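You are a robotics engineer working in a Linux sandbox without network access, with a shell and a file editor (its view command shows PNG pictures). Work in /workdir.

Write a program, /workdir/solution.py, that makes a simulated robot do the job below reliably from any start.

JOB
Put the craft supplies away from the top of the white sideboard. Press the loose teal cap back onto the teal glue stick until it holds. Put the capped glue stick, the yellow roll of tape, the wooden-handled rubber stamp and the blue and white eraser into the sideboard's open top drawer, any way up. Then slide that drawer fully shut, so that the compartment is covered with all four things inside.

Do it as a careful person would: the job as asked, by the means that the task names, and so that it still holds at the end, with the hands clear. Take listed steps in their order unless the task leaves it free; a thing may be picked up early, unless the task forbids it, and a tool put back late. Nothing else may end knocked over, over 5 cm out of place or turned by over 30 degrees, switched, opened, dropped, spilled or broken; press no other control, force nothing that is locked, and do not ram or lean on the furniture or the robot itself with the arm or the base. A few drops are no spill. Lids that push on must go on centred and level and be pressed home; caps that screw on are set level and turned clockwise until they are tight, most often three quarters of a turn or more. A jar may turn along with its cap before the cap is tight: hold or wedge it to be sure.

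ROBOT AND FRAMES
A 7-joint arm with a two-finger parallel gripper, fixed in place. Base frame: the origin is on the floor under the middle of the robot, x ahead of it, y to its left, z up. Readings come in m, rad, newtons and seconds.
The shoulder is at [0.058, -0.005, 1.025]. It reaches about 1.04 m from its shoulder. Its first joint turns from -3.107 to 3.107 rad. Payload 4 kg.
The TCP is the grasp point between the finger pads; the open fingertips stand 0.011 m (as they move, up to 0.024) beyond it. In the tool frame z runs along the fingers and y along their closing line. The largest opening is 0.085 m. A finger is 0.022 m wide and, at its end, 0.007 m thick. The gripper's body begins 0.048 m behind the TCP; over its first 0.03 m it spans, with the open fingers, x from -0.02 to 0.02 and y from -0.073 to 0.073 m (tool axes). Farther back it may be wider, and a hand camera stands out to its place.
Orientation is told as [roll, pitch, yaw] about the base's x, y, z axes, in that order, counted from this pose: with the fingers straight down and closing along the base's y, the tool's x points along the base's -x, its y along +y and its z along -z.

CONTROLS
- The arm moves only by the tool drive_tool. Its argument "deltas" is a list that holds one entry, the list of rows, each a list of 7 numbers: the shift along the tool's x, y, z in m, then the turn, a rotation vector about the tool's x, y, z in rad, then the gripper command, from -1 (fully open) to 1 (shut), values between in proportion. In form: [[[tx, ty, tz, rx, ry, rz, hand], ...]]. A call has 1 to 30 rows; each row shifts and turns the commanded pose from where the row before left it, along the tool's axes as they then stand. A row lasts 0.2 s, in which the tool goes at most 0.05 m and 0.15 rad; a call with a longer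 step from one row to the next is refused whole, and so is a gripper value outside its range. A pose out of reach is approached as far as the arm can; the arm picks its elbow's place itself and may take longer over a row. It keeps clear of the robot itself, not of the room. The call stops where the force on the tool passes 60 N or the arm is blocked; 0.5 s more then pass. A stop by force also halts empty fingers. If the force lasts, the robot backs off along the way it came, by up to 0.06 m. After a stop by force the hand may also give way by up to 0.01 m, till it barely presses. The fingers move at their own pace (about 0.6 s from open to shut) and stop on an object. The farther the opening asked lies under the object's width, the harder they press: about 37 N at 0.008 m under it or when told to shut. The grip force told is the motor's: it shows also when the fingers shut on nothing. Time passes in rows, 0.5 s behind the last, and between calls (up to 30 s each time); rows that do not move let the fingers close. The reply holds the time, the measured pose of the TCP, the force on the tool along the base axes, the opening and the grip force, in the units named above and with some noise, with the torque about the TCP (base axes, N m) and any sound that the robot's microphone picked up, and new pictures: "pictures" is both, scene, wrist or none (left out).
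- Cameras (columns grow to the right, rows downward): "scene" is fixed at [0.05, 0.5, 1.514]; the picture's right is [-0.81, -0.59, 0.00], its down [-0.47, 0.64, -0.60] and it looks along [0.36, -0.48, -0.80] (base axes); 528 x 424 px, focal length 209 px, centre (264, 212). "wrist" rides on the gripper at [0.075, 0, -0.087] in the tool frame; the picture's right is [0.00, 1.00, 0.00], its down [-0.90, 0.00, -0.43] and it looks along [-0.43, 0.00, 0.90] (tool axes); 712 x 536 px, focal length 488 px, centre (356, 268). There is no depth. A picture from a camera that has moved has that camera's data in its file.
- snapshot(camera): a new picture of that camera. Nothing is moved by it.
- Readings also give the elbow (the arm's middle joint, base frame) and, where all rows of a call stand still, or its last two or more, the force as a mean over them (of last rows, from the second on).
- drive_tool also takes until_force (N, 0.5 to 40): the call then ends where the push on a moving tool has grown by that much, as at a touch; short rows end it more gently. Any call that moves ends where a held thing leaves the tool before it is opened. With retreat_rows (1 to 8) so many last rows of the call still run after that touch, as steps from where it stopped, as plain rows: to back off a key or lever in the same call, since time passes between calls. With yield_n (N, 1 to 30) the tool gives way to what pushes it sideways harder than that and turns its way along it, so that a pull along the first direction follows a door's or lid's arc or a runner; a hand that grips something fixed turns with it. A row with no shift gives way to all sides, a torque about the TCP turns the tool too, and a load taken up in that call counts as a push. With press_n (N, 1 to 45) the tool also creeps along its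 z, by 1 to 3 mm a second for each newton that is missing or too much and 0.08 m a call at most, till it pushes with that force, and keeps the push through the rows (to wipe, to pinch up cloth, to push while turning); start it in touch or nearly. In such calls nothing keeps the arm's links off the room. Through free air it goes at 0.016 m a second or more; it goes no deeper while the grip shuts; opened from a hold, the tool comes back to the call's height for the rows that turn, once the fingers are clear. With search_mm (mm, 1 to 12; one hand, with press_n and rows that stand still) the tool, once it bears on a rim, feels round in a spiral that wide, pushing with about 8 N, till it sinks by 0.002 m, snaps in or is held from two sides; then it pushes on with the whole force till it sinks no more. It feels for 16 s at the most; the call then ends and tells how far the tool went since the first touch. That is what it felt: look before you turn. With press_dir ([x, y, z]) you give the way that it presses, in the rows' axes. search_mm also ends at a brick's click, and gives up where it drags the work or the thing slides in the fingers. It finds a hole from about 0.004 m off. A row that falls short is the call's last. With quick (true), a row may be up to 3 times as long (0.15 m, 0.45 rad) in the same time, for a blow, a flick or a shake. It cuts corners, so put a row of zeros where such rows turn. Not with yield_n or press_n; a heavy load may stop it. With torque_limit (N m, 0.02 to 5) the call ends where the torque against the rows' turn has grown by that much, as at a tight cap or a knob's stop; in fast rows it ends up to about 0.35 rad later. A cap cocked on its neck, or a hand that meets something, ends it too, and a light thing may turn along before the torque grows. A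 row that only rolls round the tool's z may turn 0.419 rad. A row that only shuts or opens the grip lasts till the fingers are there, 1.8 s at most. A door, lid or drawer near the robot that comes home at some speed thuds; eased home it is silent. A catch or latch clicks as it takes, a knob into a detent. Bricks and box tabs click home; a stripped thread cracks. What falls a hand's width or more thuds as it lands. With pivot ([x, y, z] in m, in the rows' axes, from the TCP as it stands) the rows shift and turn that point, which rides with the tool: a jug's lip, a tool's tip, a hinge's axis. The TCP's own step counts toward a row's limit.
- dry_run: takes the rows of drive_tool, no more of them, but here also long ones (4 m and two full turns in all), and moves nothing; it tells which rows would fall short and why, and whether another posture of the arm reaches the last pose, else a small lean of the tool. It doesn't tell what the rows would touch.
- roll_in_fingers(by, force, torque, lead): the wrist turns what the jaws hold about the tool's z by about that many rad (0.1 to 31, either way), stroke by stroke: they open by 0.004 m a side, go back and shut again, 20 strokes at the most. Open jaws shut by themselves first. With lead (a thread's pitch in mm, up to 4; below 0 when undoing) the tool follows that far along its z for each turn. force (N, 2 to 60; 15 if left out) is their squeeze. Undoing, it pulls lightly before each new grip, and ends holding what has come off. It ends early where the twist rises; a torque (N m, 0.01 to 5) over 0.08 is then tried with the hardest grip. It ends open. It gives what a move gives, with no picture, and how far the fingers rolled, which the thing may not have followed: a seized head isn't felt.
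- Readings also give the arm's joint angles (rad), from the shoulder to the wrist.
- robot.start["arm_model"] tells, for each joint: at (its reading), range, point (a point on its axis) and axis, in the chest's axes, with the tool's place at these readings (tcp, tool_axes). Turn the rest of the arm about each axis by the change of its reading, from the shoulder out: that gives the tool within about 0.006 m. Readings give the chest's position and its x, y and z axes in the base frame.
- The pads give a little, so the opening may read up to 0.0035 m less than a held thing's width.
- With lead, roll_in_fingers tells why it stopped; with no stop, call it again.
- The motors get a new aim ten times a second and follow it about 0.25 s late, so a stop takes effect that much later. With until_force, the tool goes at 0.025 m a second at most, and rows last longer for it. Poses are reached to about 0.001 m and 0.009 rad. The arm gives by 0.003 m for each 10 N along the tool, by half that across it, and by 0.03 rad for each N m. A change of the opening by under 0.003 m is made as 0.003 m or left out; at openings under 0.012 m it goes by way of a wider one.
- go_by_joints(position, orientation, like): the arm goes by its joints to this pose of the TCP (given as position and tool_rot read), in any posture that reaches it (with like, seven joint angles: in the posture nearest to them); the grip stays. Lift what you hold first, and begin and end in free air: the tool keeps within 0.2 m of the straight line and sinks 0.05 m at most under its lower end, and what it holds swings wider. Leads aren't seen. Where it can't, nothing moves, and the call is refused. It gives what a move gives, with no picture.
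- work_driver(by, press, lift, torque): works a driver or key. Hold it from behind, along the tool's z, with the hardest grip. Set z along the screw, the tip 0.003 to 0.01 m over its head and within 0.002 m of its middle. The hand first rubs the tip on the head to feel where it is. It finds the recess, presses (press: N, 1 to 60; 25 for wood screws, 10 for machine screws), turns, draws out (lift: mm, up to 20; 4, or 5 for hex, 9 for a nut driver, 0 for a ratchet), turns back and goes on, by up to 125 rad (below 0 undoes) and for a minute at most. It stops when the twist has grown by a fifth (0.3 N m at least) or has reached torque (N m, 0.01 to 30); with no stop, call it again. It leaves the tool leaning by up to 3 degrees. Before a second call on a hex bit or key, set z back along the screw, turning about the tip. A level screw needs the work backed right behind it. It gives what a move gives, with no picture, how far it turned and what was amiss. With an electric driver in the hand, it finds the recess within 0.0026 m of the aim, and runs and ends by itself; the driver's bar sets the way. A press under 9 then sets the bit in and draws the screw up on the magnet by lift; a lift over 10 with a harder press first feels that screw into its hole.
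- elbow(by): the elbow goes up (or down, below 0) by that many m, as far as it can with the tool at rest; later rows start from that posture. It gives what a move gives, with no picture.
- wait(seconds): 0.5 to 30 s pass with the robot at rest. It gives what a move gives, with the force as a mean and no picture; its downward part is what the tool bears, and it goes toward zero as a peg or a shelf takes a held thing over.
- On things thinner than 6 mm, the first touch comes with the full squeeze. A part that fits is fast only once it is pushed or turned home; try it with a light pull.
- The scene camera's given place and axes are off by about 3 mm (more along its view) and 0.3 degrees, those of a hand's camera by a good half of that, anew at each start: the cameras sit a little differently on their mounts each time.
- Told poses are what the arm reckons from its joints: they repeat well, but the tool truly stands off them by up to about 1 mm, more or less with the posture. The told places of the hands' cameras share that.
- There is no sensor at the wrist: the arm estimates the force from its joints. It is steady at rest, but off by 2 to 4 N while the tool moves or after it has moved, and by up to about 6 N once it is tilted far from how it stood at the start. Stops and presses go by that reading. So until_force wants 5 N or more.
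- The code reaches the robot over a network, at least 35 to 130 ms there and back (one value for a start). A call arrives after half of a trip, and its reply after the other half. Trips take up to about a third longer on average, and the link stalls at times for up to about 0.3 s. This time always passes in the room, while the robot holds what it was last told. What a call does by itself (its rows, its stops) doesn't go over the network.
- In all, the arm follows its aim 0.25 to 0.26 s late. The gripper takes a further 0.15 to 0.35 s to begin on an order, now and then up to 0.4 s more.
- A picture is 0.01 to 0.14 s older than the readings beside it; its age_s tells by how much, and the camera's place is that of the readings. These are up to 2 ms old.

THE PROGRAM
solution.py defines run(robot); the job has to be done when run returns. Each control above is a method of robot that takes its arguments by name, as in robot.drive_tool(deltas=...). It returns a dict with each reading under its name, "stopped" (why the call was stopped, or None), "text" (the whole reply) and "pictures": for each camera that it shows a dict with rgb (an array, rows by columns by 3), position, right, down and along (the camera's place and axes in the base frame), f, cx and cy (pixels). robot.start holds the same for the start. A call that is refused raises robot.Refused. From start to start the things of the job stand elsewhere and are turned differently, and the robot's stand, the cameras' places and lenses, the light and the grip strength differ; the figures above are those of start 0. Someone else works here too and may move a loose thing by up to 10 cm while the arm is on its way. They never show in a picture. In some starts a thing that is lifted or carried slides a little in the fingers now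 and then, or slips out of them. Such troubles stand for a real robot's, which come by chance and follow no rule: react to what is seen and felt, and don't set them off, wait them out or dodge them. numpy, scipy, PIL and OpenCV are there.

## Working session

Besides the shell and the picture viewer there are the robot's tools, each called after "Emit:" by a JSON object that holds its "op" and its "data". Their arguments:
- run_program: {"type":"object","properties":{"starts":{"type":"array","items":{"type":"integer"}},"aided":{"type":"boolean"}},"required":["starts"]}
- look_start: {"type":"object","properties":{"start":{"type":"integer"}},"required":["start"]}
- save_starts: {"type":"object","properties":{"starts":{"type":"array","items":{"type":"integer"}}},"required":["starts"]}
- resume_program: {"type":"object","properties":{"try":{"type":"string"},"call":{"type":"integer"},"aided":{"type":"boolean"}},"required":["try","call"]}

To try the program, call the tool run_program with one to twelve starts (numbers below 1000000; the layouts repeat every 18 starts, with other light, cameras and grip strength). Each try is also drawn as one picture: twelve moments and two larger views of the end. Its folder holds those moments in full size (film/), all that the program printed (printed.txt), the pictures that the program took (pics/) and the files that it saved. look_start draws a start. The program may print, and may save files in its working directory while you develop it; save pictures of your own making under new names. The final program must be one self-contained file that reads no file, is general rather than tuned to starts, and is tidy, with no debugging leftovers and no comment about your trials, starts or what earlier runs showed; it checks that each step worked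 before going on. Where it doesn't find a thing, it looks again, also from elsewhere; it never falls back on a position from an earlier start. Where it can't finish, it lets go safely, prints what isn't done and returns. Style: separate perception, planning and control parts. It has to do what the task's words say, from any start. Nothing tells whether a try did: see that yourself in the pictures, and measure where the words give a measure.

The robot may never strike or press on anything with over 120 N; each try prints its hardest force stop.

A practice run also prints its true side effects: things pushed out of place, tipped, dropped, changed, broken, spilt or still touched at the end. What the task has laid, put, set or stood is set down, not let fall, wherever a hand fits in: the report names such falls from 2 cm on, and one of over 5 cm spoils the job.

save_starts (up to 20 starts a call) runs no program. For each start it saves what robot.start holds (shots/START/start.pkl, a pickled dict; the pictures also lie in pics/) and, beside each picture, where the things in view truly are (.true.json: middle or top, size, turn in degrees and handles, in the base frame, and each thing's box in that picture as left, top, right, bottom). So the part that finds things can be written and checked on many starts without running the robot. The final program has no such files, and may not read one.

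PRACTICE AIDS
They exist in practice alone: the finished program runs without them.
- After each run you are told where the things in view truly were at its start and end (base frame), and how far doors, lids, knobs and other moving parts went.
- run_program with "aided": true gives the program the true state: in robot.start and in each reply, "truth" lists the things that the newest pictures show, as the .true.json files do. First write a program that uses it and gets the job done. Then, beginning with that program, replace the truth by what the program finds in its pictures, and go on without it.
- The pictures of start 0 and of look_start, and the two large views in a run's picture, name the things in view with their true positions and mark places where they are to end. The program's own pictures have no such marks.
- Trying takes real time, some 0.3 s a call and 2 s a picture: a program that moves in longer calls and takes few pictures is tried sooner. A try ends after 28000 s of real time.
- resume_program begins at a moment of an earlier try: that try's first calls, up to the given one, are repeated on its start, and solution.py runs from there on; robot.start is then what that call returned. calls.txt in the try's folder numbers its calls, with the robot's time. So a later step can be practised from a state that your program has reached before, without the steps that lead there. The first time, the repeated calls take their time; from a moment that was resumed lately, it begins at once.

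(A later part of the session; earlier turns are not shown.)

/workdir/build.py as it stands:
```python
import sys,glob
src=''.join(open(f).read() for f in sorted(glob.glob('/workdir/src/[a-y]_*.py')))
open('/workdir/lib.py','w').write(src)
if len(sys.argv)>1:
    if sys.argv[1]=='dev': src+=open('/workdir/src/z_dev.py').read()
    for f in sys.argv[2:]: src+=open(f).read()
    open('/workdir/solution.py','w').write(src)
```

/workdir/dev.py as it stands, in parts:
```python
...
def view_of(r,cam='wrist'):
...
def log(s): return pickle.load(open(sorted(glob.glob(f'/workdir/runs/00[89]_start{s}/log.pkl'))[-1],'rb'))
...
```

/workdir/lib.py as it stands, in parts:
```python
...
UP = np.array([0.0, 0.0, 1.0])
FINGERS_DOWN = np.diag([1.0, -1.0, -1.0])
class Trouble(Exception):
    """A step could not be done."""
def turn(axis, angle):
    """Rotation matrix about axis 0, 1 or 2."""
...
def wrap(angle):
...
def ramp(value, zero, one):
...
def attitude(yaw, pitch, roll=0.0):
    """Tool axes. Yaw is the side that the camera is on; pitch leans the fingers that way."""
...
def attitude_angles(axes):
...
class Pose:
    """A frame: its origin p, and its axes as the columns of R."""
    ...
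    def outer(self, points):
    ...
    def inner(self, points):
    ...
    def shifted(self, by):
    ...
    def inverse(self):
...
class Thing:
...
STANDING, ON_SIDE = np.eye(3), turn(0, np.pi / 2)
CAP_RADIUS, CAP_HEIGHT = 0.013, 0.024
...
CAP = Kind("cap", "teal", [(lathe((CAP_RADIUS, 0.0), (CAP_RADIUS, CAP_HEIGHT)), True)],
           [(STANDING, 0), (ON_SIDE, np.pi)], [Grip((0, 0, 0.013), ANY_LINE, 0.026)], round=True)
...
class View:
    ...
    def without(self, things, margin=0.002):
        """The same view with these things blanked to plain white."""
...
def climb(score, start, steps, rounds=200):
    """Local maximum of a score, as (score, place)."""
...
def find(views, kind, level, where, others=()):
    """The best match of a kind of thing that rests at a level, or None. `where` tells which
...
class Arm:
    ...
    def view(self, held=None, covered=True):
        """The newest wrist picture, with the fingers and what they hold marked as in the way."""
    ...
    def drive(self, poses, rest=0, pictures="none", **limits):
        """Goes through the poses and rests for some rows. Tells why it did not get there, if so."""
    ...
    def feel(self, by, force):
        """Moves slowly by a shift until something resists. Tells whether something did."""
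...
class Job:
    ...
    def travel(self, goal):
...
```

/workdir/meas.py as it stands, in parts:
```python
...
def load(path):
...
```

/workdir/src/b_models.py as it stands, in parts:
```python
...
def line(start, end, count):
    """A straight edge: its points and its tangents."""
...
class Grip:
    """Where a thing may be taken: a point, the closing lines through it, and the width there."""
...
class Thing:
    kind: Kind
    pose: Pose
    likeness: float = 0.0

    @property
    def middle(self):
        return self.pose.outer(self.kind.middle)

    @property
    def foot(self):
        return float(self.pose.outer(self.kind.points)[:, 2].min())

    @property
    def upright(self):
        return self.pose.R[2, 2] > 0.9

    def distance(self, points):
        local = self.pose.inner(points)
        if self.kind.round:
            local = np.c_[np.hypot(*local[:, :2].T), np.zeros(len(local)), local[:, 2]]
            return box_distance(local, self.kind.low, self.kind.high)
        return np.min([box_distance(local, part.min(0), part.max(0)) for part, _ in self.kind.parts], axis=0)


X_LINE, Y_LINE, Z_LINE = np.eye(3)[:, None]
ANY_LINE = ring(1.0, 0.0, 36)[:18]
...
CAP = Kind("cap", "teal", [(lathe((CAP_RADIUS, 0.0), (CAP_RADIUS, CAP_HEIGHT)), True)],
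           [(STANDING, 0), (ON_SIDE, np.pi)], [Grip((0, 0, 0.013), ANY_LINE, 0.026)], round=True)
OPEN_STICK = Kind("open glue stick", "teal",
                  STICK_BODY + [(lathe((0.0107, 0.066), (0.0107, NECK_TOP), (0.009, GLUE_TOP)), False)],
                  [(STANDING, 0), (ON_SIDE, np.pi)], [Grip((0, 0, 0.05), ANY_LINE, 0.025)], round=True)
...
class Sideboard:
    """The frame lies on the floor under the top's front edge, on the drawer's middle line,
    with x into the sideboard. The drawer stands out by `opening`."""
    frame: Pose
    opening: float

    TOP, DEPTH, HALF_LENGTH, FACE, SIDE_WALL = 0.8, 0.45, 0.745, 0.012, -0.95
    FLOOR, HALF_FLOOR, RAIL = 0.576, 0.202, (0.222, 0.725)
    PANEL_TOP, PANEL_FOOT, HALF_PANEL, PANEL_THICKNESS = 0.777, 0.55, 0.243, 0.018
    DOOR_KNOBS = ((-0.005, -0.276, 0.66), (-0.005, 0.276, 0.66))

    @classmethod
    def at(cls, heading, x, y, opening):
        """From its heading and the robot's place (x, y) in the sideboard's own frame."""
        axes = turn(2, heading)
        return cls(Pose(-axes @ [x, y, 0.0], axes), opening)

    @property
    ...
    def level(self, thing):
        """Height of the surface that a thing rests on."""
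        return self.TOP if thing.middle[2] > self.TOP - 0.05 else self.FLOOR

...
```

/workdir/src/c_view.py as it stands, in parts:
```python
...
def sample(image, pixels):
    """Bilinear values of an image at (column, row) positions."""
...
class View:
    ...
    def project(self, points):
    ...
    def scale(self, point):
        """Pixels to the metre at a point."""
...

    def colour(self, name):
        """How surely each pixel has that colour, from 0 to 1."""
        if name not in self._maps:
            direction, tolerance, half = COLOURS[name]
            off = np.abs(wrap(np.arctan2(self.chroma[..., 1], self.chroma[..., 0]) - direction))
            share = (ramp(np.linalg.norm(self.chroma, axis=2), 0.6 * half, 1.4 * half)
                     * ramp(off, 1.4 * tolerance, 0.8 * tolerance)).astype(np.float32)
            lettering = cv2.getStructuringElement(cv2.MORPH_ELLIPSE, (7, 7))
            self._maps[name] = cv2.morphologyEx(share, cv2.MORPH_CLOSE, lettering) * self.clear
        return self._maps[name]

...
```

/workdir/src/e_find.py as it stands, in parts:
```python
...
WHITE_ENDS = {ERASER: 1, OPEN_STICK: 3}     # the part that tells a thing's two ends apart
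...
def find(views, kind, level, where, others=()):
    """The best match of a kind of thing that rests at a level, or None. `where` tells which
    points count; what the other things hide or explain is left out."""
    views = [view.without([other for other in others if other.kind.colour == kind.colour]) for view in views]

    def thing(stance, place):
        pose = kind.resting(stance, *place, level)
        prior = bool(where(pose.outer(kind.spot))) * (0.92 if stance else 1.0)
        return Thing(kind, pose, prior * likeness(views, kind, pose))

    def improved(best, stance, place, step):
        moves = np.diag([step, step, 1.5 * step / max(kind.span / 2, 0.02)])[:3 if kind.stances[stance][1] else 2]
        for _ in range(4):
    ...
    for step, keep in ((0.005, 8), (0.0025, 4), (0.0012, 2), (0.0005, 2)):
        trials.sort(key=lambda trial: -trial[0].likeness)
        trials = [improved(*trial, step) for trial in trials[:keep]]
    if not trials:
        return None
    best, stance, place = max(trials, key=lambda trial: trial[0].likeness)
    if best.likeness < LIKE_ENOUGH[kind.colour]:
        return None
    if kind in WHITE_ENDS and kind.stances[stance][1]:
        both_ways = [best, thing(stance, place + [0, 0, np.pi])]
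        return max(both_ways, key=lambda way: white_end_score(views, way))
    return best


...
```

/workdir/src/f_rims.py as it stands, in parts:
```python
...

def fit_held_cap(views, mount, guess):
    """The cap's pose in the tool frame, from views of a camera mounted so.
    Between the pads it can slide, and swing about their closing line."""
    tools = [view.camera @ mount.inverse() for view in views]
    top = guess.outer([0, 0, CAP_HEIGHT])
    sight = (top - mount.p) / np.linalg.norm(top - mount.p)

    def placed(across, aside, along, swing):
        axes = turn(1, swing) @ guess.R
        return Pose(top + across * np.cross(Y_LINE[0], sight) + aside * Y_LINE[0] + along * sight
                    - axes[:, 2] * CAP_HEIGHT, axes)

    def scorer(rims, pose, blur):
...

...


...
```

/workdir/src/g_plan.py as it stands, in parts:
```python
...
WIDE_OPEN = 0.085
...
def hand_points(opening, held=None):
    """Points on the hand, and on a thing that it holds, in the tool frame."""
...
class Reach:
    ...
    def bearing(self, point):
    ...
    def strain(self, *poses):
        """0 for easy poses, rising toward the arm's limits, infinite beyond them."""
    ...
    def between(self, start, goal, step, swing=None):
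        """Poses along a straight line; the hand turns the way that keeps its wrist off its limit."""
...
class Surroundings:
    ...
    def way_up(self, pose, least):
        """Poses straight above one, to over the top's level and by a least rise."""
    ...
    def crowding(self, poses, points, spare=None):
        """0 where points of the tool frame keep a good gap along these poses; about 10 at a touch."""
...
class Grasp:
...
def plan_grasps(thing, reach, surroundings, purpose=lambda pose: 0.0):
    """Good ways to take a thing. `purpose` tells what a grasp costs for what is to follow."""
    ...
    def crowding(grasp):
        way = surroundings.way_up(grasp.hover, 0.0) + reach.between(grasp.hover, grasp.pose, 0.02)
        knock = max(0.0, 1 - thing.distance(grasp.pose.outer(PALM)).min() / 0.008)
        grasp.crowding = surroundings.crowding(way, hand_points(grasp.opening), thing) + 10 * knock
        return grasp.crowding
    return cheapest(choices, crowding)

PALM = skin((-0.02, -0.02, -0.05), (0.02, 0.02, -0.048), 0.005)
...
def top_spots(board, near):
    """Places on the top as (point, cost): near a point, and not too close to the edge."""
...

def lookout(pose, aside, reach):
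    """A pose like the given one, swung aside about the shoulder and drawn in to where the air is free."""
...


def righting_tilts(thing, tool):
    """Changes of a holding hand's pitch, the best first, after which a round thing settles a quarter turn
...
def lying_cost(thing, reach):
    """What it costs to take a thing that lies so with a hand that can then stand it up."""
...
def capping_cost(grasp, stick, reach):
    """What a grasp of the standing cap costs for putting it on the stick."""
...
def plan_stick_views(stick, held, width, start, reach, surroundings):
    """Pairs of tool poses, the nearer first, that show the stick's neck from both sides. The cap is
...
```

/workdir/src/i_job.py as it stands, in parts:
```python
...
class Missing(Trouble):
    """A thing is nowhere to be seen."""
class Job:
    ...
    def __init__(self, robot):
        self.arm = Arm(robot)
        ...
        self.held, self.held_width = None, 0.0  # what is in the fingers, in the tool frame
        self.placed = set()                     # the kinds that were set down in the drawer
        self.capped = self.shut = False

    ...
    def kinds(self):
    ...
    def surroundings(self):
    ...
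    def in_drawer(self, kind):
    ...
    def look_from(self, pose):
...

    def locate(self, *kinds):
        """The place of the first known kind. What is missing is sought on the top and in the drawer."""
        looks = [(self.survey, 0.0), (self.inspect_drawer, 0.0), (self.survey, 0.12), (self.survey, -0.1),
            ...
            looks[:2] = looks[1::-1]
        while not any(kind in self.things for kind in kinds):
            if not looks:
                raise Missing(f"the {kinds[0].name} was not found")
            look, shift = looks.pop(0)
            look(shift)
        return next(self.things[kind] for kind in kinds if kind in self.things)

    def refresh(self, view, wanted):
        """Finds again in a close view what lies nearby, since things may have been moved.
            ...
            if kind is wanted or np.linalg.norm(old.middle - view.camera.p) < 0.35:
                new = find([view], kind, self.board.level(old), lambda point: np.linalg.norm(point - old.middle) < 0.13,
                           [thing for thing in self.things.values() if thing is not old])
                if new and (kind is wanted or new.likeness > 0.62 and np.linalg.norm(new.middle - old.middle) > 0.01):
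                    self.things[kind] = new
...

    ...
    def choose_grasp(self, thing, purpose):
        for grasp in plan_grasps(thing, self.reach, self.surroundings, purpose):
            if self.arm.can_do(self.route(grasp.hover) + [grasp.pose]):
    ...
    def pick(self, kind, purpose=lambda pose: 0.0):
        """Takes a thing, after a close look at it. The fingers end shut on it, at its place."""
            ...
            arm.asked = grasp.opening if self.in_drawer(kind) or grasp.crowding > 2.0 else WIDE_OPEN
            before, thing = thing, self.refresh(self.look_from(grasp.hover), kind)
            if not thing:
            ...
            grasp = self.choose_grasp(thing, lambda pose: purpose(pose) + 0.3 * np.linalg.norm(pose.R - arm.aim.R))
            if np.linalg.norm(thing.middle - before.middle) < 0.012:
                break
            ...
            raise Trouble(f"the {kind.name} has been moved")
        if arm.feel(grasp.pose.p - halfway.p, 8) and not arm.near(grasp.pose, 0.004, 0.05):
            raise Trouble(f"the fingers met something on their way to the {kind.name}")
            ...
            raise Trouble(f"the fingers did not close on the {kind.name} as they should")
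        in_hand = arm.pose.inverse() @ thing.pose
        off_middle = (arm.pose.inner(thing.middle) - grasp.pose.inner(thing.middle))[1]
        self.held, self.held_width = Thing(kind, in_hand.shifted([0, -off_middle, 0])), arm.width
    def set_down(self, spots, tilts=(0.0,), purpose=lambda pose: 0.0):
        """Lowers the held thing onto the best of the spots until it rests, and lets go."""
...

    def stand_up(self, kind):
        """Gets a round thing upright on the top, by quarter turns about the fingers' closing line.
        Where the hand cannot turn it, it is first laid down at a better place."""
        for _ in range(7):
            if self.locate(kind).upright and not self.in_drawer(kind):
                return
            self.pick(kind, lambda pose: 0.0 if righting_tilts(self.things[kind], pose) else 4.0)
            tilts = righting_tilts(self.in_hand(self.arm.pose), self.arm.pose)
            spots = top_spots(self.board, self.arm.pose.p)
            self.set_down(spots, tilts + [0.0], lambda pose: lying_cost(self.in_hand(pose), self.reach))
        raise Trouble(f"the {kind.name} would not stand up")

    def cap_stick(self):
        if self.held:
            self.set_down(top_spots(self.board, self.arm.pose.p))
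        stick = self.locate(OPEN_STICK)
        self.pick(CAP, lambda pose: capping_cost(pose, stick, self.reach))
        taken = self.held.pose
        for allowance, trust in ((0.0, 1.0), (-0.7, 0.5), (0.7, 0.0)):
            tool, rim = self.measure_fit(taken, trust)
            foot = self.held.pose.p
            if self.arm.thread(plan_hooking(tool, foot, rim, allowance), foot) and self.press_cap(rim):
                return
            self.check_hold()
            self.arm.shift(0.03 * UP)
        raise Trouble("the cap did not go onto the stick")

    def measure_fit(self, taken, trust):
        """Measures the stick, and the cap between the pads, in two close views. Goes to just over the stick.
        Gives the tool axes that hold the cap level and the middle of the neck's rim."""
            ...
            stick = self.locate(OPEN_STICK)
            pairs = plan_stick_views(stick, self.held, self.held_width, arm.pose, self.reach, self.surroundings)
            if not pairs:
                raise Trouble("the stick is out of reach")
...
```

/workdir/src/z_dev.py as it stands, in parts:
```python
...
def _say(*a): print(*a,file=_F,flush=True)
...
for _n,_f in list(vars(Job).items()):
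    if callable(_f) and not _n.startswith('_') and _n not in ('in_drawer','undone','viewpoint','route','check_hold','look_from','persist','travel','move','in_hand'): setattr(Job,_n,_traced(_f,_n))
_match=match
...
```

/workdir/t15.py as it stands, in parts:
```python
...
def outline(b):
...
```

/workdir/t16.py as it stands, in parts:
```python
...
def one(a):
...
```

```bash
cd /workdir && python - <<'E'
import re
p='src/c_view.py'; s=open(p).read()
s=s.replace('''    def colour(self, name):''','''    def outline(self, points, count=48):
        """Pixels along the outline of a convex body, and the outward normals there."""
        hull = cv2.convexHull(self.project(points).astype(np.float32))[:, 0]
        hull = np.vstack([hull, hull[:1]])
        run = np.r_[0, np.cumsum(np.linalg.norm(np.diff(hull, axis=0), axis=1))]
        pixels = np.column_stack([np.interp(np.arange(count) * run[-1] / count, run, side) for side in hull.T])
        normals = (np.roll(pixels, -1, 0) - np.roll(pixels, 1, 0))[:, ::-1] * [1, -1]
        return pixels, normals / (np.linalg.norm(normals, axis=1, keepdims=True) + 1e-9)

    def colour(self, name):''')
open(p,'w').write(s)
p='src/f_rims.py'; s=open(p).read()
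s=s.replace('''def fit_held_cap(''','''def cap_score(view, pose):
    """How well a view shows the cap at a pose: a plain outline, and darkness in its mouth alone."""
    pixels, normals = view.outline(pose.outer(CAP.points))
    seen = sample(view.clear, pixels) > 0.99
    if seen.mean() < 0.5:
        return 0.0
    step = normals * max(0.0008 * view.scale(pose.p), 1.3)
    (red_out, red_in), (light_out, light_in) = ([sample(image, side[seen]) for side in (pixels + step, pixels - step)]
                                                for image in (view.chroma[..., 0], view.light))
    contrast = red_out - red_in + 0.3 * np.log((light_out + 0.05) / (light_in + 0.05))
    middle = pixels.mean(0)
    within = np.vstack([middle + share * (pixels[seen] - middle) for share in (0.25, 0.5, 0.65, 0.77, 0.87)])
    eye, rays = pose.inner(view.camera.p), view.rays(within) @ pose.R
    mouth = eye - rays * eye[2] / np.maximum(rays[:, 2:], 1e-6)
    in_mouth = ramp(np.hypot(*mouth[:, :2].T), 0.012, 0.0105) * (eye[2] < 0)
    dark = ramp(sample(view.light, within) / np.percentile(light_in, 60), 0.7, 0.45)
    return float(np.mean(contrast / (np.abs(contrast) + 0.25)) - 0.8 * np.mean(np.abs(dark - in_mouth)))


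def cap_stance(views, cap, level):
    """The cap near where it was found: standing, upside down or lying, as close views from several sides show it."""
    def fit(view, axes):
        lying = abs(axes[2, 2]) < 0.5
        middle = np.array([*cap.middle[:2], level + (CAP_RADIUS if lying else CAP_HEIGHT / 2)])

        def pose(by):
            turned = turn(2, 0.25 * np.tanh(by[2])) @ axes if lying else axes
            return Pose(middle + [*by[:2], 0] - turned @ CAP.middle, turned)
        steps = np.array([0.0012, 0.0012, 0.5][:2 + lying])
        score, by = climb(lambda by: cap_score(view, pose(by)), 0 * steps, steps)
        return score + 0.02 * axes[2, 2], pose(by)

    stances = [STANDING, turn(0, np.pi)] + [turn(2, yaw) @ ON_SIDE for yaw in np.arange(16) * np.pi / 8]
    best = max(([fit(view, axes) for view in views] for axes in stances), key=lambda fits: sum(score for score, _ in fits))
    return Thing(CAP, max(best, key=lambda one: one[0])[1], cap.likeness)


def fit_held_cap(''')
open(p,'w').write(s)
E
python build.py && cat > t19.py <<'E'
from dev import *
def go(tag,vs,level,truth,c):
    t=find(vs,CAP,level,lambda p:np.linalg.norm(p-c)<.05)
    if not t: print(tag,'none'); return
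    rec=[]; c0=lib.climb
    def cl(*a,**k): r=c0(*a,**k); rec.append(r[0]); return r
    lib.climb=cl; t0=time.time(); b=cap_stance(vs,t,level); lib.climb=c0
    f=np.array(rec).reshape(18,-1).mean(1); a=b.pose.R[:,2]; l=f[2:]; k=l.argmax()
    print(tag,f'L{t.likeness:.2f} up {f[0]:.2f} inv {f[1]:.2f} lie {l[k]:.2f} cross {max(l[(k+d)%16] for d in (3,4,5,-3,-4,-5)):.2f} opp {max(l[(k+d)%16] for d in (7,8,9)):.2f}',np.round(a,2),'dot' ,np.round(a@truth,2) if truth is not None else None,np.round((b.middle-c)*1e3,1),f'{time.time()-t0:.1f}s')
if __name__=='__main__':
  L=pickle.load(open('runs/024_start9/log.pkl','rb')); P={i:(p,R) for i,p,R in pickle.load(open('runs/024_start9/poses.pkl','rb'))}
  for idx in [(i,) for i in P]+[(8,9),(16,17),(24,25),(15,16),(15,17)]:
    p,R=P[idx[0]]; go(str(idx),[view_of(L[i][1]) for i in idx],.8,R[:,2],Thing(CAP,Pose(p,R)).middle)
  for run,idx in (('022_start7',(21,22)),('022_start8',(15,17,18))):
    L=pickle.load(open(f'runs/{run}/log.pkl','rb'))
    for i in idx:
        t=[t for t in L[i][1]['truth'] if t['name']=='glue stick cap']
        go(f'{run} {i}',[view_of(L[i][1])],.576,None,np.array(t[0]['centre']))
E
python t19.py
```

```text
(5,) L0.79 up 0.48 inv -0.08 lie 0.37 cross 0.36 opp 0.26 [0. 0. 1.] dot 1.0 [-3.2  0.7  0. ] 0.7s
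(6,) L0.88 up 0.46 inv -0.21 lie 0.33 cross 0.30 opp 0.33 [0. 0. 1.] dot 1.0 [-1.8  0.8  0. ] 0.4s
(7,) L0.85 up 0.40 inv -0.07 lie 0.30 cross 0.30 opp 0.22 [0. 0. 1.] dot 1.0 [-2.5  0.1  0. ] 0.6s
(8,) L0.79 up 0.37 inv -0.10 lie 0.31 cross 0.29 opp 0.25 [0. 0. 1.] dot 1.0 [-1.3 -1.3  0. ] 0.6s
(9,) L0.83 up 0.40 inv -0.08 lie 0.32 cross 0.30 opp 0.21 [0. 0. 1.] dot 1.0 [-0.8  2.1  0. ] 0.7s
(10,) L0.84 up 0.44 inv -0.20 lie 0.31 cross 0.30 opp 0.31 [0. 0. 1.] dot 1.0 [-2.4 -0.2  0. ] 0.5s
(13,) L0.79 up 0.40 inv -0.16 lie 0.50 cross 0.43 opp 0.50 [ 0.22 -0.98  0.  ] dot 1.0 [-2.9  1.5  0. ] 0.7s
(14,) L0.84 up 0.30 inv -0.33 lie 0.47 cross 0.41 opp 0.46 [-0.24  0.97  0.  ] dot -1.0 [-2.3  1.1  0. ] 0.8s
(15,) L0.82 up 0.34 inv -0.14 lie 0.46 cross 0.34 opp 0.46 [ 0.2  -0.98  0.  ] dot 1.0 [-2.3  1.4  0. ] 0.8s
(16,) L0.76 up 0.23 inv -0.25 lie 0.39 cross 0.27 opp 0.35 [ 0.31 -0.95  0.  ] dot 1.0 [-1.4 -0.5  0. ] 0.7s
(17,) L0.87 up 0.28 inv -0.18 lie 0.40 cross 0.30 opp 0.24 [ 0.22 -0.98  0.  ] dot 1.0 [-0.4  2.5  0. ] 0.8s
(18,) L0.83 up 0.32 inv -0.31 lie 0.42 cross 0.37 opp 0.42 [-0.22  0.98  0.  ] dot -1.0 [-2.5  0.7  0. ] 0.7s
(21,) L0.80 up -0.00 inv 0.41 lie -0.07 cross -0.07 opp -0.07 [ 0. -0. -1.] dot 1.0 [-3.   0.5  0. ] 0.8s
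(22,) L0.88 up -0.10 inv 0.46 lie -0.19 cross -0.20 opp -0.19 [ 0. -0. -1.] dot 1.0 [-2.1  0.6  0. ] 0.5s
(23,) L0.88 up 0.01 inv 0.40 lie 0.00 cross -0.11 opp -0.14 [ 0. -0. -1.] dot 1.0 [-1.9  0.5  0. ] 0.5s
(24,) L0.83 up -0.02 inv 0.39 lie -0.04 cross -0.06 opp -0.08 [ 0. -0. -1.] dot 1.0 [-1.2 -1.   0. ] 0.6s
(25,) L0.90 up 0.01 inv 0.42 lie -0.02 cross -0.03 opp -0.16 [ 0. -0. -1.] dot 1.0 [-0.5  1.4  0. ] 0.5s
(26,) L0.85 up -0.12 inv 0.37 lie -0.15 cross -0.19 opp -0.18 [ 0. -0. -1.] dot 1.0 [-1.8  0.3  0. ] 0.6s
(8, 9) L0.81 up 0.39 inv -0.09 lie 0.29 cross 0.28 opp 0.25 [0. 0. 1.] dot 1.0 [-0.8  2.1  0. ] 1.2s
(16, 17) L0.80 up 0.26 inv -0.22 lie 0.40 cross 0.29 opp 0.30 [ 0.22 -0.98  0.  ] dot 1.0 [-0.4  2.5  0. ] 1.7s
(24, 25) L0.86 up -0.00 inv 0.40 lie -0.08 cross -0.08 opp -0.14 [ 0. -0. -1.] dot 1.0 [-0.5  1.3  0. ] 1.1s
(15, 16) L0.78 up 0.28 inv -0.20 lie 0.42 cross 0.31 opp 0.40 [ 0.2  -0.98  0.  ] dot 1.0 [-2.3  1.4  0. ] 1.5s
(15, 17) L0.80 up 0.31 inv -0.16 lie 0.43 cross 0.32 opp 0.35 [ 0.2  -0.98  0.  ] dot 1.0 [-2.3  1.4  0. ] 1.5s
022_start7 21 L0.82 up 0.11 inv -0.32 lie 0.17 cross 0.16 opp 0.17 [-0.96 -0.28  0.  ] dot None [ 0.2 -3.2  1. ] 0.5s
022_start7 22 L0.81 up 0.10 inv -0.08 lie 0.20 cross 0.18 opp 0.20 [-0.22  0.98  0.  ] dot None [-0.1 -3.6  1. ] 0.5s
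022_start8 15 L0.80 up 0.39 inv -0.19 lie 0.53 cross 0.47 opp 0.52 [-0.54  0.84  0.  ] dot None [ 0.3 -0.4  1. ] 0.8s
022_start8 17 L0.83 up 0.30 inv -0.28 lie 0.51 cross 0.42 opp 0.51 [ 0.53 -0.85  0.  ] dot None [-0.6  1.2  1. ] 0.6s
022_start8 18 L0.83 up 0.35 inv -0.30 lie 0.52 cross 0.45 opp 0.52 [-0.53  0.85  0.  ] dot None [-0.4  1.   1. ] 0.6s
```

```bash
cd /workdir && python - <<'E'
def sub(p,a,b):
    s=open(p).read(); assert s.count(a)==1,(p,a,s.count(a)); open(p,'w').write(s.replace(a,b))
B='src/b_models.py'; F='src/e_find.py'; G='src/g_plan.py'; J='src/i_job.py'
sub(B,'''    likeness: float = 0.0
''','''    likeness: float = 0.0
    studied: bool = False   # seen from several sides since it was last moved
''')
sub(B,'''[(STANDING, 0), (ON_SIDE, np.pi)], [Grip((0, 0, 0.013), ANY_LINE, 0.026)], round=True)''',
'''[(STANDING, 0), (ON_SIDE, np.pi)],
           [Grip((0, 0, 0.013), ANY_LINE, 0.026), Grip((0, 0, 0.012), Z_LINE, CAP_HEIGHT, cost=0.5)], round=True)''')
sub(B,'''    DOOR_KNOBS =''','''    PERCH = TOP + 0.074     # the level of a cap that sits loosely on the standing stick
    DOOR_KNOBS =''')
sub(B,'''        """Height of the surface that a thing rests on."""
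        return self.TOP if thing.middle[2] > self.TOP - 0.05 else self.FLOOR''','''        """Height of what a thing rests on."""
        return min((self.FLOOR, self.TOP, self.PERCH), key=lambda level: abs(level - thing.foot))''')
sub(F,'''    views = [view.without([other for other in others if other.kind.colour == kind.colour]) for view in views]
''','''    alike = [other for other in others if other.kind.colour == kind.colour and other.middle[2] > level]
    views = [view.without(alike) for view in views]
''')
sub(F,'''    if kind in WHITE_ENDS and kind.stances''','''    if kind is CAP:
        return cap_stance(views, best, level)
    if kind in WHITE_ENDS and kind.stances''')
sub(G,'''        way = surroundings.way_up(grasp.hover, 0.0) + reach.between(grasp.hover, grasp.pose, 0.02)
        knock = max(0.0, 1 - thing.distance(grasp.pose.outer(PALM)).min() / 0.008)
        grasp.crowding = surroundings.crowding(way, hand_points(grasp.opening), thing) + 10 * knock
        return grasp.crowding
''','''        points, way = hand_points(grasp.opening), surroundings.way_up(grasp.hover, 0.0) + [grasp.hover]
        if surroundings.crowding(way, points, thing) > 9:
            return np.inf
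        knock = max(0.0, 1 - thing.distance(grasp.pose.outer(PALM)).min() / 0.008)
        grasp.crowding = 10 * knock + surroundings.crowding(way + reach.between(grasp.hover, grasp.pose, 0.02), points, thing)
        return grasp.crowding
''')
sub(G,'''def lookout(''','''def plan_side_views(target, start, mount, reach, surroundings):
    """Up to three tool poses from which the wrist camera looks down at a point from different sides."""
    choices, poses, sides = [], [], []
    for swing, pitch in itertools.product(np.arange(-4, 5) * 0.45, (0.9, 0.0)):
        axes = attitude(reach.bearing(target) + swing, pitch)
        pose = Pose(target - axes @ (0.28 * mount.R[:, 2] + mount.p), axes)
        cost = reach.strain(pose) + surroundings.crowding([pose], hand_points(WIDE_OPEN))
        choices.append((cost + 0.3 * np.linalg.norm(axes - start.R), swing + np.pi * (pitch < 0.4), pose))
    for _ in range(3):
        cost, side, pose = min(((cost + sum(4 * ramp(abs(wrap(side - other)), 1.9, 0.4) for other in sides), side, pose)
                                for cost, side, pose in choices), key=lambda choice: choice[0])
        if cost < 8:
            poses.append(pose)
            sides.append(side)
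    return poses


def lookout(''')
sub(J,'''        self.placed = set()  ''','''        self.missed = []                        # tool poses at which a grasp has failed
        self.placed = set()  ''')
sub(J,'''    def locate(self, *kinds):
        """The place of the first known kind. What is missing is sought on the top and in the drawer."""''','''    def locate(self, kind):
        """Where a thing is. One that is missing is sought on the top and in the drawer."""''')
sub(J,'''        while not any(kind in self.things for kind in kinds):
            if not looks:
                raise Missing(f"the {kinds[0].name} was not found")''','''        while kind not in self.things:
            if not looks:
                raise Missing(f"the {kind.name} was not found")''')
sub(J,'''        return next(self.things[kind] for kind in kinds if kind in self.things)
''','''        return self.things[kind]

    def find_near(self, views, old, radius):
        others = [thing for thing in self.things.values() if thing.kind is not old.kind]
        return find(views, old.kind, self.board.level(old), lambda point: np.linalg.norm(point - old.middle) < radius, others)

    def study(self, old, radius=0.12):
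        """Looks at a thing from several sides, to tell how it rests. Gives None if it is not about there."""
        self.arm.asked, views, thing = WIDE_OPEN, [], None
        for pose in plan_side_views(old.middle, self.arm.pose, self.arm.mount, self.reach, self.surroundings):
            views.append(self.look_from(pose))
            thing = self.find_near(views, old, radius)
            if len(views) > 1 and (not thing or thing.upright):
                break
        self.things.pop(old.kind, None)
        if thing:
            self.things[old.kind], thing.studied = thing, True
        return thing
''')
sub(J,'''                new = find([view], kind, self.board.level(old), lambda point: np.linalg.norm(point - old.middle) < 0.13,
                           [thing for thing in self.things.values() if thing is not old])
                if new and (kind is wanted''','''                new = self.find_near([view], old, 0.13)
                if new and old.studied and np.linalg.norm(new.middle - old.middle) < 0.008:
                    old.pose = old.pose.shifted([*(new.middle - old.middle)[:2], 0.0])
                elif new and (kind is wanted''')
sub(J,'''        for grasp in plan_grasps(thing, self.reach, self.surroundings, purpose):''','''        def cost(pose):
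            return purpose(pose) + sum(3 * ramp(np.linalg.norm(pose.R - miss.R), 0.8, 0.2) for miss in self.missed
                                       if np.linalg.norm(pose.p - miss.p) < 0.02)

        for grasp in plan_grasps(thing, self.reach, self.surroundings, cost):''')
sub(J,'''            before, thing = thing, self.refresh(self.look_from(grasp.hover), kind)''','''            before, thing = thing.middle, self.refresh(self.look_from(grasp.hover), kind)''')
sub(J,'''thing.middle - before.middle) < 0.012''','''thing.middle - before) < 0.012''')
sub(J,'''        if arm.feel(grasp.pose.p - halfway.p, 8)''','''        self.missed.append(grasp.pose)
        if arm.feel(grasp.pose.p - halfway.p, 8)''')
sub(J,'''        in_hand = arm.pose.inverse() @ thing.pose
''','''        self.missed.pop()
        in_hand = arm.pose.inverse() @ thing.pose
''')
s=open(J).read(); a=s.index('    def stand_up('); b=s.index('        taken = self.held.pose')
s=s[:a]+'''    def stand_up(self, kind):
        """Gets a round thing upright on the top, by quarter turns about the fingers' closing line.
        From where the hand cannot turn it, it is first laid down at a better place."""
        board = self.board
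        for again in range(8):
            thing = self.locate(kind)
            on_top = board.level(thing) == board.TOP
            if on_top and (again or kind is CAP or not thing.upright):
                thing = self.study(thing)
                if not thing:
                    continue
            if on_top and thing.upright:
                return thing
            self.pick(kind, lambda pose: 4.0 * (on_top and not righting_tilts(self.things[kind], pose)))
            tilts = righting_tilts(self.in_hand(self.arm.pose), self.arm.pose) if on_top else []
            self.set_down(top_spots(board, self.arm.pose.p), tilts + [0.0], lambda pose: lying_cost(self.in_hand(pose), self.reach))
        raise Trouble(f"the {kind.name} would not stand up")

    def cap_stick(self):
        if self.held:
            self.set_down(top_spots(self.board, self.arm.pose.p))
        if OPEN_STICK in self.things and CAP not in self.things:    # a cap that slipped may sit on the stick
            self.study(Thing(CAP, Pose(np.array([*self.things[OPEN_STICK].middle[:2], self.board.PERCH]), STANDING)), 0.01)
        self.stand_up(CAP)
        stick = self.stand_up(OPEN_STICK)
        self.pick(CAP, lambda pose: capping_cost(pose, stick, self.reach))
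        if not self.in_hand(self.arm.pose).upright:
            raise Trouble("the cap is not upright")
'''+s[b:]
s=s.replace('''            pairs = plan_stick_views(stick, self.held, self.held_width, arm.pose, self.reach, self.surroundings)
            if not pairs:''','''            if not stick.upright or self.in_drawer(OPEN_STICK):
                raise Trouble("the stick is not standing on the top")
            pairs = plan_stick_views(stick, self.held, self.held_width, arm.pose, self.reach, self.surroundings)
            if not pairs:''')
open(J,'w').write(s)
sub('src/z_dev.py',"'move','in_hand')","'move','in_hand','find_near')")
E
cat > x_slip.py <<'E'

# dev experiment: let the cap go on purpose at a chosen phase
import os as _os
_PLAN={}
exec(open('/workdir/slip_plan.txt').read()) if False else None
E
python build.py dev; tail -30 runs/022_start7/trace.txt | cut -c1-150 | head -5; grep -n "left the tool" runs/022_start7/trace.txt runs/022_start8/trace.txt runs/024_start13/trace.txt | cut -c1-200
```

```text
  #107 8 t316.9 p[0.4154, 0.2827, 0.915] w0.0723 F[-0.33, 1.12, -0.2] q[0.4, 0.3, -0.2, 2.3, -0.9, -0.0, 1.0]   g0.1 PIC51
=find <cap [0.3569, 0.2807, 0.588] up1.00 L0.79>
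=locate <cap [0.3569, 0.2807, 0.588] up1.00 L0.79>
>choose_grasp _ <cap [0.3569, 0.2807, 0.588] up1.00 L0.79> _
=plan_grasps [<grasp <[0.3652, 0.2792, 0.6044] [2.97, 0.65, 0.0]> 0.026 0.052> <grasp <[0.3554, 0.289, 0.6044] [-1.4, 0.65, -0.0]> 0.026 0.052> ..]
runs/022_start7/trace.txt:50:  #13 12 t39.4 p[0.4611, 0.4793, 0.9277] w0.0 F[0.36, -0.25, -0.43] q[0.7, 0.6, -0.2, 1.5, 0.2, 0.7, -0.0] STOP: the held thing left the tool; the commanded pose is now th
runs/022_start8/trace.txt:51:  #13 22 t47.2 p[0.6872, 0.1339, 0.9222] w0.0 F[0.5, 0.0, 0.6] q[0.5, 0.7, 0.3, 1.5, 0.1, 0.7, -0.6] STOP: the held thing left the tool; the commanded pose is now the meas
runs/022_start8/trace.txt:103:  #29 30 t97.3 p[0.5524, 0.2016, 0.8718] w0.0 F[0.2, -0.9, 1.1] q[-0.7, 1.2, -1.3, 1.8, 0.8, 0.6, 0.7] STOP: the held thing left the tool; the commanded pose is now the m
runs/024_start13/trace.txt:54:  #20 30 t61.4 p[0.692, 0.3164, 0.8438] w0.0 F[0.2, 0.6, 0.3] q[0.5, 1.0, 0.3, 1.1, -0.6, 0.9, 1.1] STOP: the held thing left the tool; the commanded pose is now the meas
```

```bash
cd /workdir && cat x_cap.py && cat > x_slip.py <<'E'

_mf=Job.measure_fit; _DONE=[]
def _drop(self):
    arm=self.arm; arm.asked=0.06; arm.drive([],6); self.held=None
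    raise Trouble('dropped on purpose')
def _measure(self,taken,trust):
    if _DONE: return _mf(self,taken,trust)
    _DONE.append(1); arm=self.arm; b=self.board
    rng=np.random.default_rng(int(abs(arm.pose.p[0])*1e5))
    mode=_MODE[int(rng.integers(len(_MODE)))]; _say('note mode',mode)
    if mode=='drawer':
        p=b.frame.outer([rng.uniform(-.12,-.04),rng.uniform(-.15,.15),.84]); self.travel(Pose(p,attitude(self.reach.bearing(p),rng.uniform(.3,.9))))
    if mode=='top':
        p=b.frame.outer([.15,-.1,.8]); p=min(top_spots(b,arm.pose.p),key=lambda s:s[1]+30*self.surroundings.crowding([Pose(s[0]+.03*UP,FINGERS_DOWN)],hand_points(.08))+9*abs(b.frame.inner(s[0])[0]-.14))[0]+.05*UP
        self.travel(Pose(p,attitude(self.reach.bearing(p),attitude_angles(arm.pose.R)[1]+rng.choice([-.8,.8]))))
    if mode=='perch':
        tool,rim=_mf(self,taken,trust); arm.go(arm.aim.shifted([*rng.normal(0,.0015,2),-.009]))
    _drop(self)
Job.measure_fit=_measure
E
echo "_MODE=['drawer']" > x_mode.py; python build.py dev x_cap.py x_mode.py x_slip.py
```

```text
_cs=Job.cap_stick
def _cap(self):
    _cs(self); raise SystemExit
Job.cap_stick=_cap
_run2=run
def run(robot):
    try: _run2(robot)
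    except SystemExit: pass
```

Emit:
{"op": "run_program", "data": {"starts": [7,8,13], "aided": true}}

```text
start 7: the program ran to its end; ended at 188 s after 63 calls; force stops 0; side effects: none; picture: runs/025_start7/film.png
truly, at the start (base frame, m): glue stick middle [0.443, 0.526, 0.842], turned 44.0 degrees; washi tape roll middle [0.53, 0.638, 0.807], turned 44.0 degrees; top sideboard drawer inside top [0.431, 0.389, 0.576], turned -45.0 degrees; rubber stamp middle [0.841, 0.319, 0.839], turned 99.0 degrees; eraser middle [0.563, 0.373, 0.806], turned 60.0 degrees; top sideboard drawer middle [0.388, 0.345, 0.628], slid to 0.28 (shut 0.0, open 0.348)
truly, at the end (base frame, m): glue stick middle [0.443, 0.526, 0.842], turned 44.0 degrees; top sideboard drawer inside top [0.431, 0.389, 0.576], turned -45.0 degrees; rubber stamp middle [0.841, 0.319, 0.839], turned 99.0 degrees; eraser middle [0.563, 0.373, 0.806], turned 60.0 degrees; top sideboard drawer middle [0.388, 0.345, 0.628], slid to 0.28 (shut 0.0, open 0.348); glue stick cap middle [0.542, 0.505, 0.812], turned 60.0 degrees; sponge middle [0.805, 0.225, 0.816]; thread spool middle [0.398, 0.212, 0.597], turned -43.0 degrees; thread spool middle [0.365, 0.246, 0.597], turned -41.0 degrees; thread spool middle [0.332, 0.281, 0.597], turned -57.0 degrees
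truly, parts that move: top sideboard drawer slides from 0 (shut) to 348 (open) mm: 280 at the start, 280 to 280 on the way, 280 at the end; kitchen scale tare button slides from 0 (shut) to 2 (open) mm: -0 at the start, -0 to -0 on the way, -0 at the end; Advent journal cover turns from 0 (shut) to 175 (open) degrees: -0 at the start, -0 to -0 on the way, -0 at the end; middle sideboard drawer slides from 0 (shut) to 348 (open) mm: 0 at the start, 0 to 0 on the way, 0 at the end; book press crank turns from 0 (shut) to 2520 (open) degrees: 0.1 at the start, 0.1 to 0.1 on the way, 0.1 at the end; book press platen slides from 0 (shut) to 56 (open) mm: 0 at the start, 0 to 0 on the way, 0 at the end
Trying again: dropped on purpose.
Giving up: the open glue stick was not found.
Not done: the cap is not on the glue stick; the glue stick is not in the drawer; the tape is not in the drawer; the stamp is not in the drawer; the eraser is not in the drawer; the drawer is not shut.

start 8: the program ran to its end; ended at 241 s after 83 calls; force stops 0; side effects: none; picture: runs/025_start8/film.png
truly, at the start (base frame, m): glue stick middle [0.708, 0.09, 0.842], turned -98.0 degrees; washi tape roll middle [0.838, 0.114, 0.807], turned 87.0 degrees; top sideboard drawer inside top [0.58, 0.07, 0.576], turned -90.0 degrees; rubber stamp middle [0.903, -0.07, 0.839], turned 84.0 degrees; eraser middle [0.742, -0.1, 0.806], turned 109.0 degrees; top sideboard drawer middle [0.518, 0.07, 0.628], slid to 0.28 (shut 0.0, open 0.348)
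truly, at the end (base frame, m): glue stick middle [0.708, 0.09, 0.842], turned -98.0 degrees; washi tape roll middle [0.838, 0.114, 0.807], turned 87.0 degrees; top sideboard drawer inside top [0.58, 0.07, 0.576], turned -90.0 degrees; rubber stamp middle [0.903, -0.07, 0.839], turned 84.0 degrees; eraser middle [0.742, -0.1, 0.806], turned 109.0 degrees; top sideboard drawer middle [0.518, 0.07, 0.628], slid to 0.28 (shut 0.0, open 0.348); thread spool middle [0.433, 0.016, 0.597], turned -86.0 degrees; thread spool middle [0.431, -0.032, 0.597], turned -88.0 degrees; thread spool middle [0.434, 0.064, 0.597], turned -102.0 degrees
truly, parts that move: top sideboard drawer slides from 0 (shut) to 348 (open) mm: 280 at the start, 280 to 280 on the way, 280 at the end; kitchen scale tare button slides from 0 (shut) to 2 (open) mm: -0 at the start, -0 to -0 on the way, -0 at the end; Advent journal cover turns from 0 (shut) to 175 (open) degrees: -0 at the start, -0 to -0 on the way, -0 at the end; water mister trigger turns from 0 (shut) to 20 (open) degrees: -0 at the start, -0 to -0 on the way, -0 at the end; middle sideboard drawer slides from 0 (shut) to 348 (open) mm: 0 at the start, 0 to 0 on the way, 0 at the end
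Trying again: the cap is out of reach.
Trying again: the cap is out of reach.
Trying again: dropped on purpose.
Trying again: the cap is out of reach.
Trying again: the cap is out of reach.
Trying again: the cap is out of reach.
Trying again: the cap is out of reach.
Giving up: the cap is out of reach.
Not done: the cap is not on the glue stick; the glue stick is not in the drawer; the tape is not in the drawer; the stamp is not in the drawer; the eraser is not in the drawer; the drawer is not shut.

start 13: the program ran to its end; ended at 174 s after 62 calls; force stops 0; side effects: glue stick/cap is still touched; picture: runs/025_start13/film.png
truly, at the start (base frame, m): glue stick middle [0.62, 0.428, 0.842], turned -42.0 degrees; washi tape roll middle [0.76, 0.264, 0.807], turned -24.0 degrees; top sideboard drawer inside top [0.502, 0.318, 0.576], turned -45.0 degrees; rubber stamp middle [0.73, 0.373, 0.839], turned 143.0 degrees; eraser middle [0.839, 0.301, 0.806], turned -31.0 degrees; top sideboard drawer middle [0.458, 0.274, 0.628], slid to 0.28 (shut 0.0, open 0.348)
truly, at the end (base frame, m): glue stick middle [0.623, 0.431, 0.857], turned -43.0 degrees; washi tape roll middle [0.76, 0.264, 0.807], turned -24.0 degrees; rubber stamp middle [0.73, 0.373, 0.839], turned 143.0 degrees; eraser middle [0.839, 0.301, 0.806], turned -31.0 degrees; top sideboard drawer middle [0.458, 0.274, 0.628], slid to 0.28 (shut 0.0, open 0.348); glue stick cap middle [0.624, 0.432, 0.894], turned 64.0 degrees; kitchen scale tare button middle [0.547, 0.46, 0.819], slid to -0.0 (shut 0.0, open 0.002); kitchen scale middle [0.569, 0.56, 0.809], turned -45.0 degrees; measuring jug middle [0.838, 0.531, 0.872], turned -15.0 degrees; water mister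 middle [0.718, 0.708, 0.912], turned -45.0 degrees; tall glass middle [0.993, 0.401, 0.875], turned 45.0 degrees; sponge middle [0.875, 0.154, 0.816]; book press crank middle [0.398, 0.773, 1.028], turned to 0.1 degrees (shut 0.0, open 2520.0); book press platen middle [0.385, 0.786, 0.894], slid to 0.0 (shut 0.0, open 0.056); book press middle [0.385, 0.786, 0.886], turned -45.0 degrees; Advent journal middle [1.038, 0.289, 0.81], turned -45.0 degrees
truly, parts that move: top sideboard drawer slides from 0 (shut) to 348 (open) mm: 280 at the start, 280 to 280 on the way, 280 at the end; kitchen scale tare button slides from 0 (shut) to 2 (open) mm: -0 at the start, -0 to -0 on the way, -0 at the end; book press crank turns from 0 (shut) to 2520 (open) degrees: 0.1 at the start, 0.1 to 0.1 on the way, 0.1 at the end; book press platen slides from 0 (shut) to 56 (open) mm: 0 at the start, 0 to 0 on the way, 0 at the end; Advent journal cover turns from 0 (shut) to 175 (open) degrees: -0 at the start, -0 to -0 on the way, -0 at the end; middle sideboard drawer slides from 0 (shut) to 348 (open) mm: 0 at the start, 0 to 0 on the way, 0 at the end
Trying again: dropped on purpose.
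```

```bash
cd /workdir && grep -vE "^  #|fit_rims" runs/025_start7/trace.txt | cut -c1-170 | sed -n '8,200p' | grep -vE "^=find <(tape|stamp|eraser)" | head -120
```

```text
=fit_sideboard [<board [0.784, -0.638, 0.025, 0.28]> 0.6703]
=find <cap [0.5921, 0.525, 0.812] up1.00 L0.81>
=find <open glue stick [0.4417, 0.5306, 0.8418] up1.00 L0.64>
=find <open glue stick [0.5913, 0.5243, 0.8418] up1.00 L0.70>
=find None
>cap_stick _
>stand_up _ cap
>locate _ cap
=locate <cap [0.5921, 0.525, 0.812] up1.00 L0.81>
>study _ <cap [0.5921, 0.525, 0.812] up1.00 L0.81>
=find <cap [0.5914, 0.5249, 0.812] up1.00 L0.86>
=find <cap [0.5937, 0.5257, 0.812] up1.00 L0.85>
=study <cap [0.5937, 0.5257, 0.812] up1.00 L0.85>
=stand_up <cap [0.5937, 0.5257, 0.812] up1.00 L0.85>
>stand_up _ open glue stick
>locate _ open glue stick
=locate <open glue stick [0.4417, 0.5306, 0.8418] up1.00 L0.64>
=stand_up <open glue stick [0.4417, 0.5306, 0.8418] up1.00 L0.64>
>pick _ cap _
>locate _ cap
=locate <cap [0.5937, 0.5257, 0.812] up1.00 L0.85>
  TEXT out of reach, approached as far as the arm can: row 1
>choose_grasp _ <cap [0.5937, 0.5257, 0.812] up1.00 L0.85> _
=plan_grasps [<grasp <[0.5893, 0.522, 0.8289] [0.7, 0.35, -0.0]> 0.026 0.052> <grasp <[0.59, 0.5212, 0.8289] [0.87, 0.35, -0.0]> 0.026 0.052> ..]
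=can_do True
=choose_grasp <grasp <[0.5893, 0.522, 0.8289] [0.7, 0.35, -0.0]> 0.026 0.052>
>refresh _ _ cap
=find <cap [0.5917, 0.5251, 0.812] up1.00 L0.93>
=find None
=find None
=refresh <cap [0.5917, 0.5251, 0.812] up1.00 L0.85>
>choose_grasp _ <cap [0.5917, 0.5251, 0.812] up1.00 L0.85> _
=plan_grasps [<grasp <[0.5872, 0.5213, 0.8289] [0.7, 0.35, -0.0]> 0.026 0.052> <grasp <[0.588, 0.5206, 0.8289] [0.87, 0.35, -0.0]> 0.026 0.052> ..]
=can_do True
=choose_grasp <grasp <[0.5872, 0.5213, 0.8289] [0.7, 0.35, -0.0]> 0.026 0.052>
=match [0.8835 0.9992]
note mode drawer
!cap_stick Trouble dropped on purpose
>let_go _
>cap_stick _
>study _ <cap [0.4417, 0.5306, 0.886] up1.00 L0.00> 0.01
  TRUTH glue stick cap [0.593, 0.523, 0.812] -> [0.368, 0.409, 0.587] tilt 0
=find None
=find None
>stand_up _ cap
>locate _ cap
>survey _ 0
=find None
=find None
=find None
=find None
>inspect_drawer _ 0
=find <cap [0.3661, 0.4123, 0.588] up1.00 L0.79>
=find None
=find <open glue stick [0.3652, 0.4147, 0.6177] up1.00 L0.62>
=find None
=locate <cap [0.3661, 0.4123, 0.588] up1.00 L0.79>
>pick _ cap _
>locate _ cap
=locate <cap [0.3661, 0.4123, 0.588] up1.00 L0.79>
>choose_grasp _ <cap [0.3661, 0.4123, 0.588] up1.00 L0.79> _
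=plan_grasps [<grasp <[0.3624, 0.4079, 0.6049] [0.87, 0.35, -0.0]> 0.026 0.052> <grasp <[0.3632, 0.4073, 0.6049] [1.05, 0.35, 0.0]> 0.026 0.052> ..]
=can_do True
=choose_grasp <grasp <[0.3624, 0.4079, 0.6049] [0.87, 0.35, -0.0]> 0.026 0.052>
>refresh _ _ cap
=find <cap [0.3655, 0.4118, 0.588] up1.00 L0.90>
=find None
=find None
=refresh <cap [0.3655, 0.4118, 0.588] up1.00 L0.90>
>choose_grasp _ <cap [0.3655, 0.4118, 0.588] up1.00 L0.90> _
=plan_grasps [<grasp <[0.3617, 0.4074, 0.6049] [0.87, 0.35, -0.0]> 0.026 0.052> <grasp <[0.3626, 0.4068, 0.6049] [1.05, 0.35, 0.0]> 0.026 0.052> ..]
=can_do True
=choose_grasp <grasp <[0.3617, 0.4074, 0.6049] [0.87, 0.35, -0.0]> 0.026 0.052>
=match [0.8338 0.9992]
>set_down _ [[[0.7523, 0.2055, 0.8] 2.152] [[0.7312, 0.2268, 0.8] 2.067] ..] [0] _
=plan_set_downs [<[0.5389, 0.4996, 0.8288] [1.05, 0.35, 0.0]> <[0.5375, 0.501, 0.8288] [0.52, 0.35, 0.0]> ..]
=can_do True
>lower _ 0.8288
>let_go _
  TEXT out of reach, approached as far as the arm can: row 1
>locate _ cap
=locate <cap [0.5427, 0.5048, 0.8125] up1.00 L0.00>
>study _ <cap [0.5427, 0.5048, 0.8125] up1.00 L0.00>
  TRUTH glue stick cap [0.368, 0.409, 0.587] -> [0.542, 0.505, 0.812] tilt 0
=find <cap [0.5402, 0.5072, 0.812] up1.00 L0.86>
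=find <cap [0.5402, 0.5073, 0.812] up1.00 L0.82>
=study <cap [0.5402, 0.5073, 0.812] up1.00 L0.82>
=stand_up <cap [0.5402, 0.5073, 0.812] up1.00 L0.82>
>stand_up _ open glue stick
>locate _ open glue stick
>survey _ 0
=find <cap [0.5401, 0.5071, 0.812] up1.00 L0.81>
=find None
=find <open glue stick [0.5399, 0.5072, 0.8418] up1.00 L0.64>
=find None
>inspect_drawer _ 0
=find None
>survey _ 0.12
=find <cap [0.5403, 0.5073, 0.812] up1.00 L0.84>
=find None
=find <open glue stick [0.5385, 0.5095, 0.8418] up1.00 L0.69>
=find None
>survey _ -0.1
=find <cap [0.541, 0.5071, 0.812] up1.00 L0.86>
=find None
=find <open glue stick [0.541, 0.5079, 0.8418] up1.00 L0.67>
=find None
>inspect_drawer _ 0.07
=find None
>inspect_drawer _ -0.07
=find None
!locate Missing the open glue stick was not found
!stand_up Missing the open glue stick was not found
!cap_stick Missing the open glue stick was not found
>give_up _
>let_go _
```

```bash
cd /workdir && grep -vE "^  #|fit_rims" runs/025_start8/trace.txt | cut -c1-190 | sed -n '8,200p' | grep -vE "^=find <(tape|stamp|eraser)" | head -40
```

```text
=fit_sideboard [<board [-0.001, -0.638, -0.07, 0.28]> 0.6722]
=find <cap [0.7309, 0.1339, 0.812] up1.00 L0.82>
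=find <open glue stick [0.7097, 0.0903, 0.8418] up1.00 L0.55>
=find <open glue stick [0.7296, 0.1347, 0.8418] up1.00 L0.65>
=find None
>cap_stick _
>stand_up _ cap
>locate _ cap
=locate <cap [0.7309, 0.1339, 0.812] up1.00 L0.82>
>study _ <cap [0.7309, 0.1339, 0.812] up1.00 L0.82>
=find <cap [0.7301, 0.1342, 0.812] up1.00 L0.90>
=find <cap [0.7301, 0.1342, 0.812] up1.00 L0.83>
=study <cap [0.7301, 0.1342, 0.812] up1.00 L0.83>
=stand_up <cap [0.7301, 0.1342, 0.812] up1.00 L0.83>
>stand_up _ open glue stick
>locate _ open glue stick
=locate <open glue stick [0.7097, 0.0903, 0.8418] up1.00 L0.55>
=stand_up <open glue stick [0.7097, 0.0903, 0.8418] up1.00 L0.55>
>pick _ cap _
>locate _ cap
=locate <cap [0.7301, 0.1342, 0.812] up1.00 L0.83>
>choose_grasp _ <cap [0.7301, 0.1342, 0.812] up1.00 L0.83> _
=plan_grasps [<grasp <[0.7276, 0.1411, 0.829] [-1.22, 0.45, 0.0]> 0.026 0.052> <grasp <[0.7282, 0.1396, 0.8289] [-1.22, 0.35, 0.0]> 0.026 0.052> ..]
  dry would fall short: row 10, 11, 12, 13, 14, 15 (row 10: joint 7 at its end (1 is at the shoulder); short by 0.005 m and 0.105 rad; another posture of the arm reaches the last pose)
=can_do False
  dry would fall short: row 10, 11, 12, 13, 14, 15 (row 10: joint 7 at its end (1 is at the shoulder); short by 0.006 m and 0.157 rad; another posture of the arm reaches the last pose)
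=can_do False
  dry would fall short: row 10, 11, 12, 13, 14, 15 (row 10: joint 7 at its end (1 is at the shoulder); short by 0.006 m and 0.157 rad; another posture of the arm reaches the last pose)
=can_do False
  dry would fall short: row 10, 11, 12, 13, 14, 15 (row 10: joint 7 at its end (1 is at the shoulder); short by 0.005 m and 0.105 rad; another posture of the arm reaches the last pose)
=can_do False
  dry would fall short: row 11, 12, 13, 14, 15, 16 (row 11: joint 7 at its end (1 is at the shoulder); short by 0.008 m and 0.192 rad; another posture of the arm reaches the last pose)
=can_do False
  dry would fall short: row 10, 11, 12, 13, 14, 15 (row 10: joint 7 at its end (1 is at the shoulder); short by 0.005 m and 0.105 rad; another posture of the arm reaches the last pose)
=can_do False
!choose_grasp Trouble the cap is out of reach
!pick Trouble the cap is out of reach
!cap_stick Trouble the cap is out of reach
>let_go _
>cap_stick _
```

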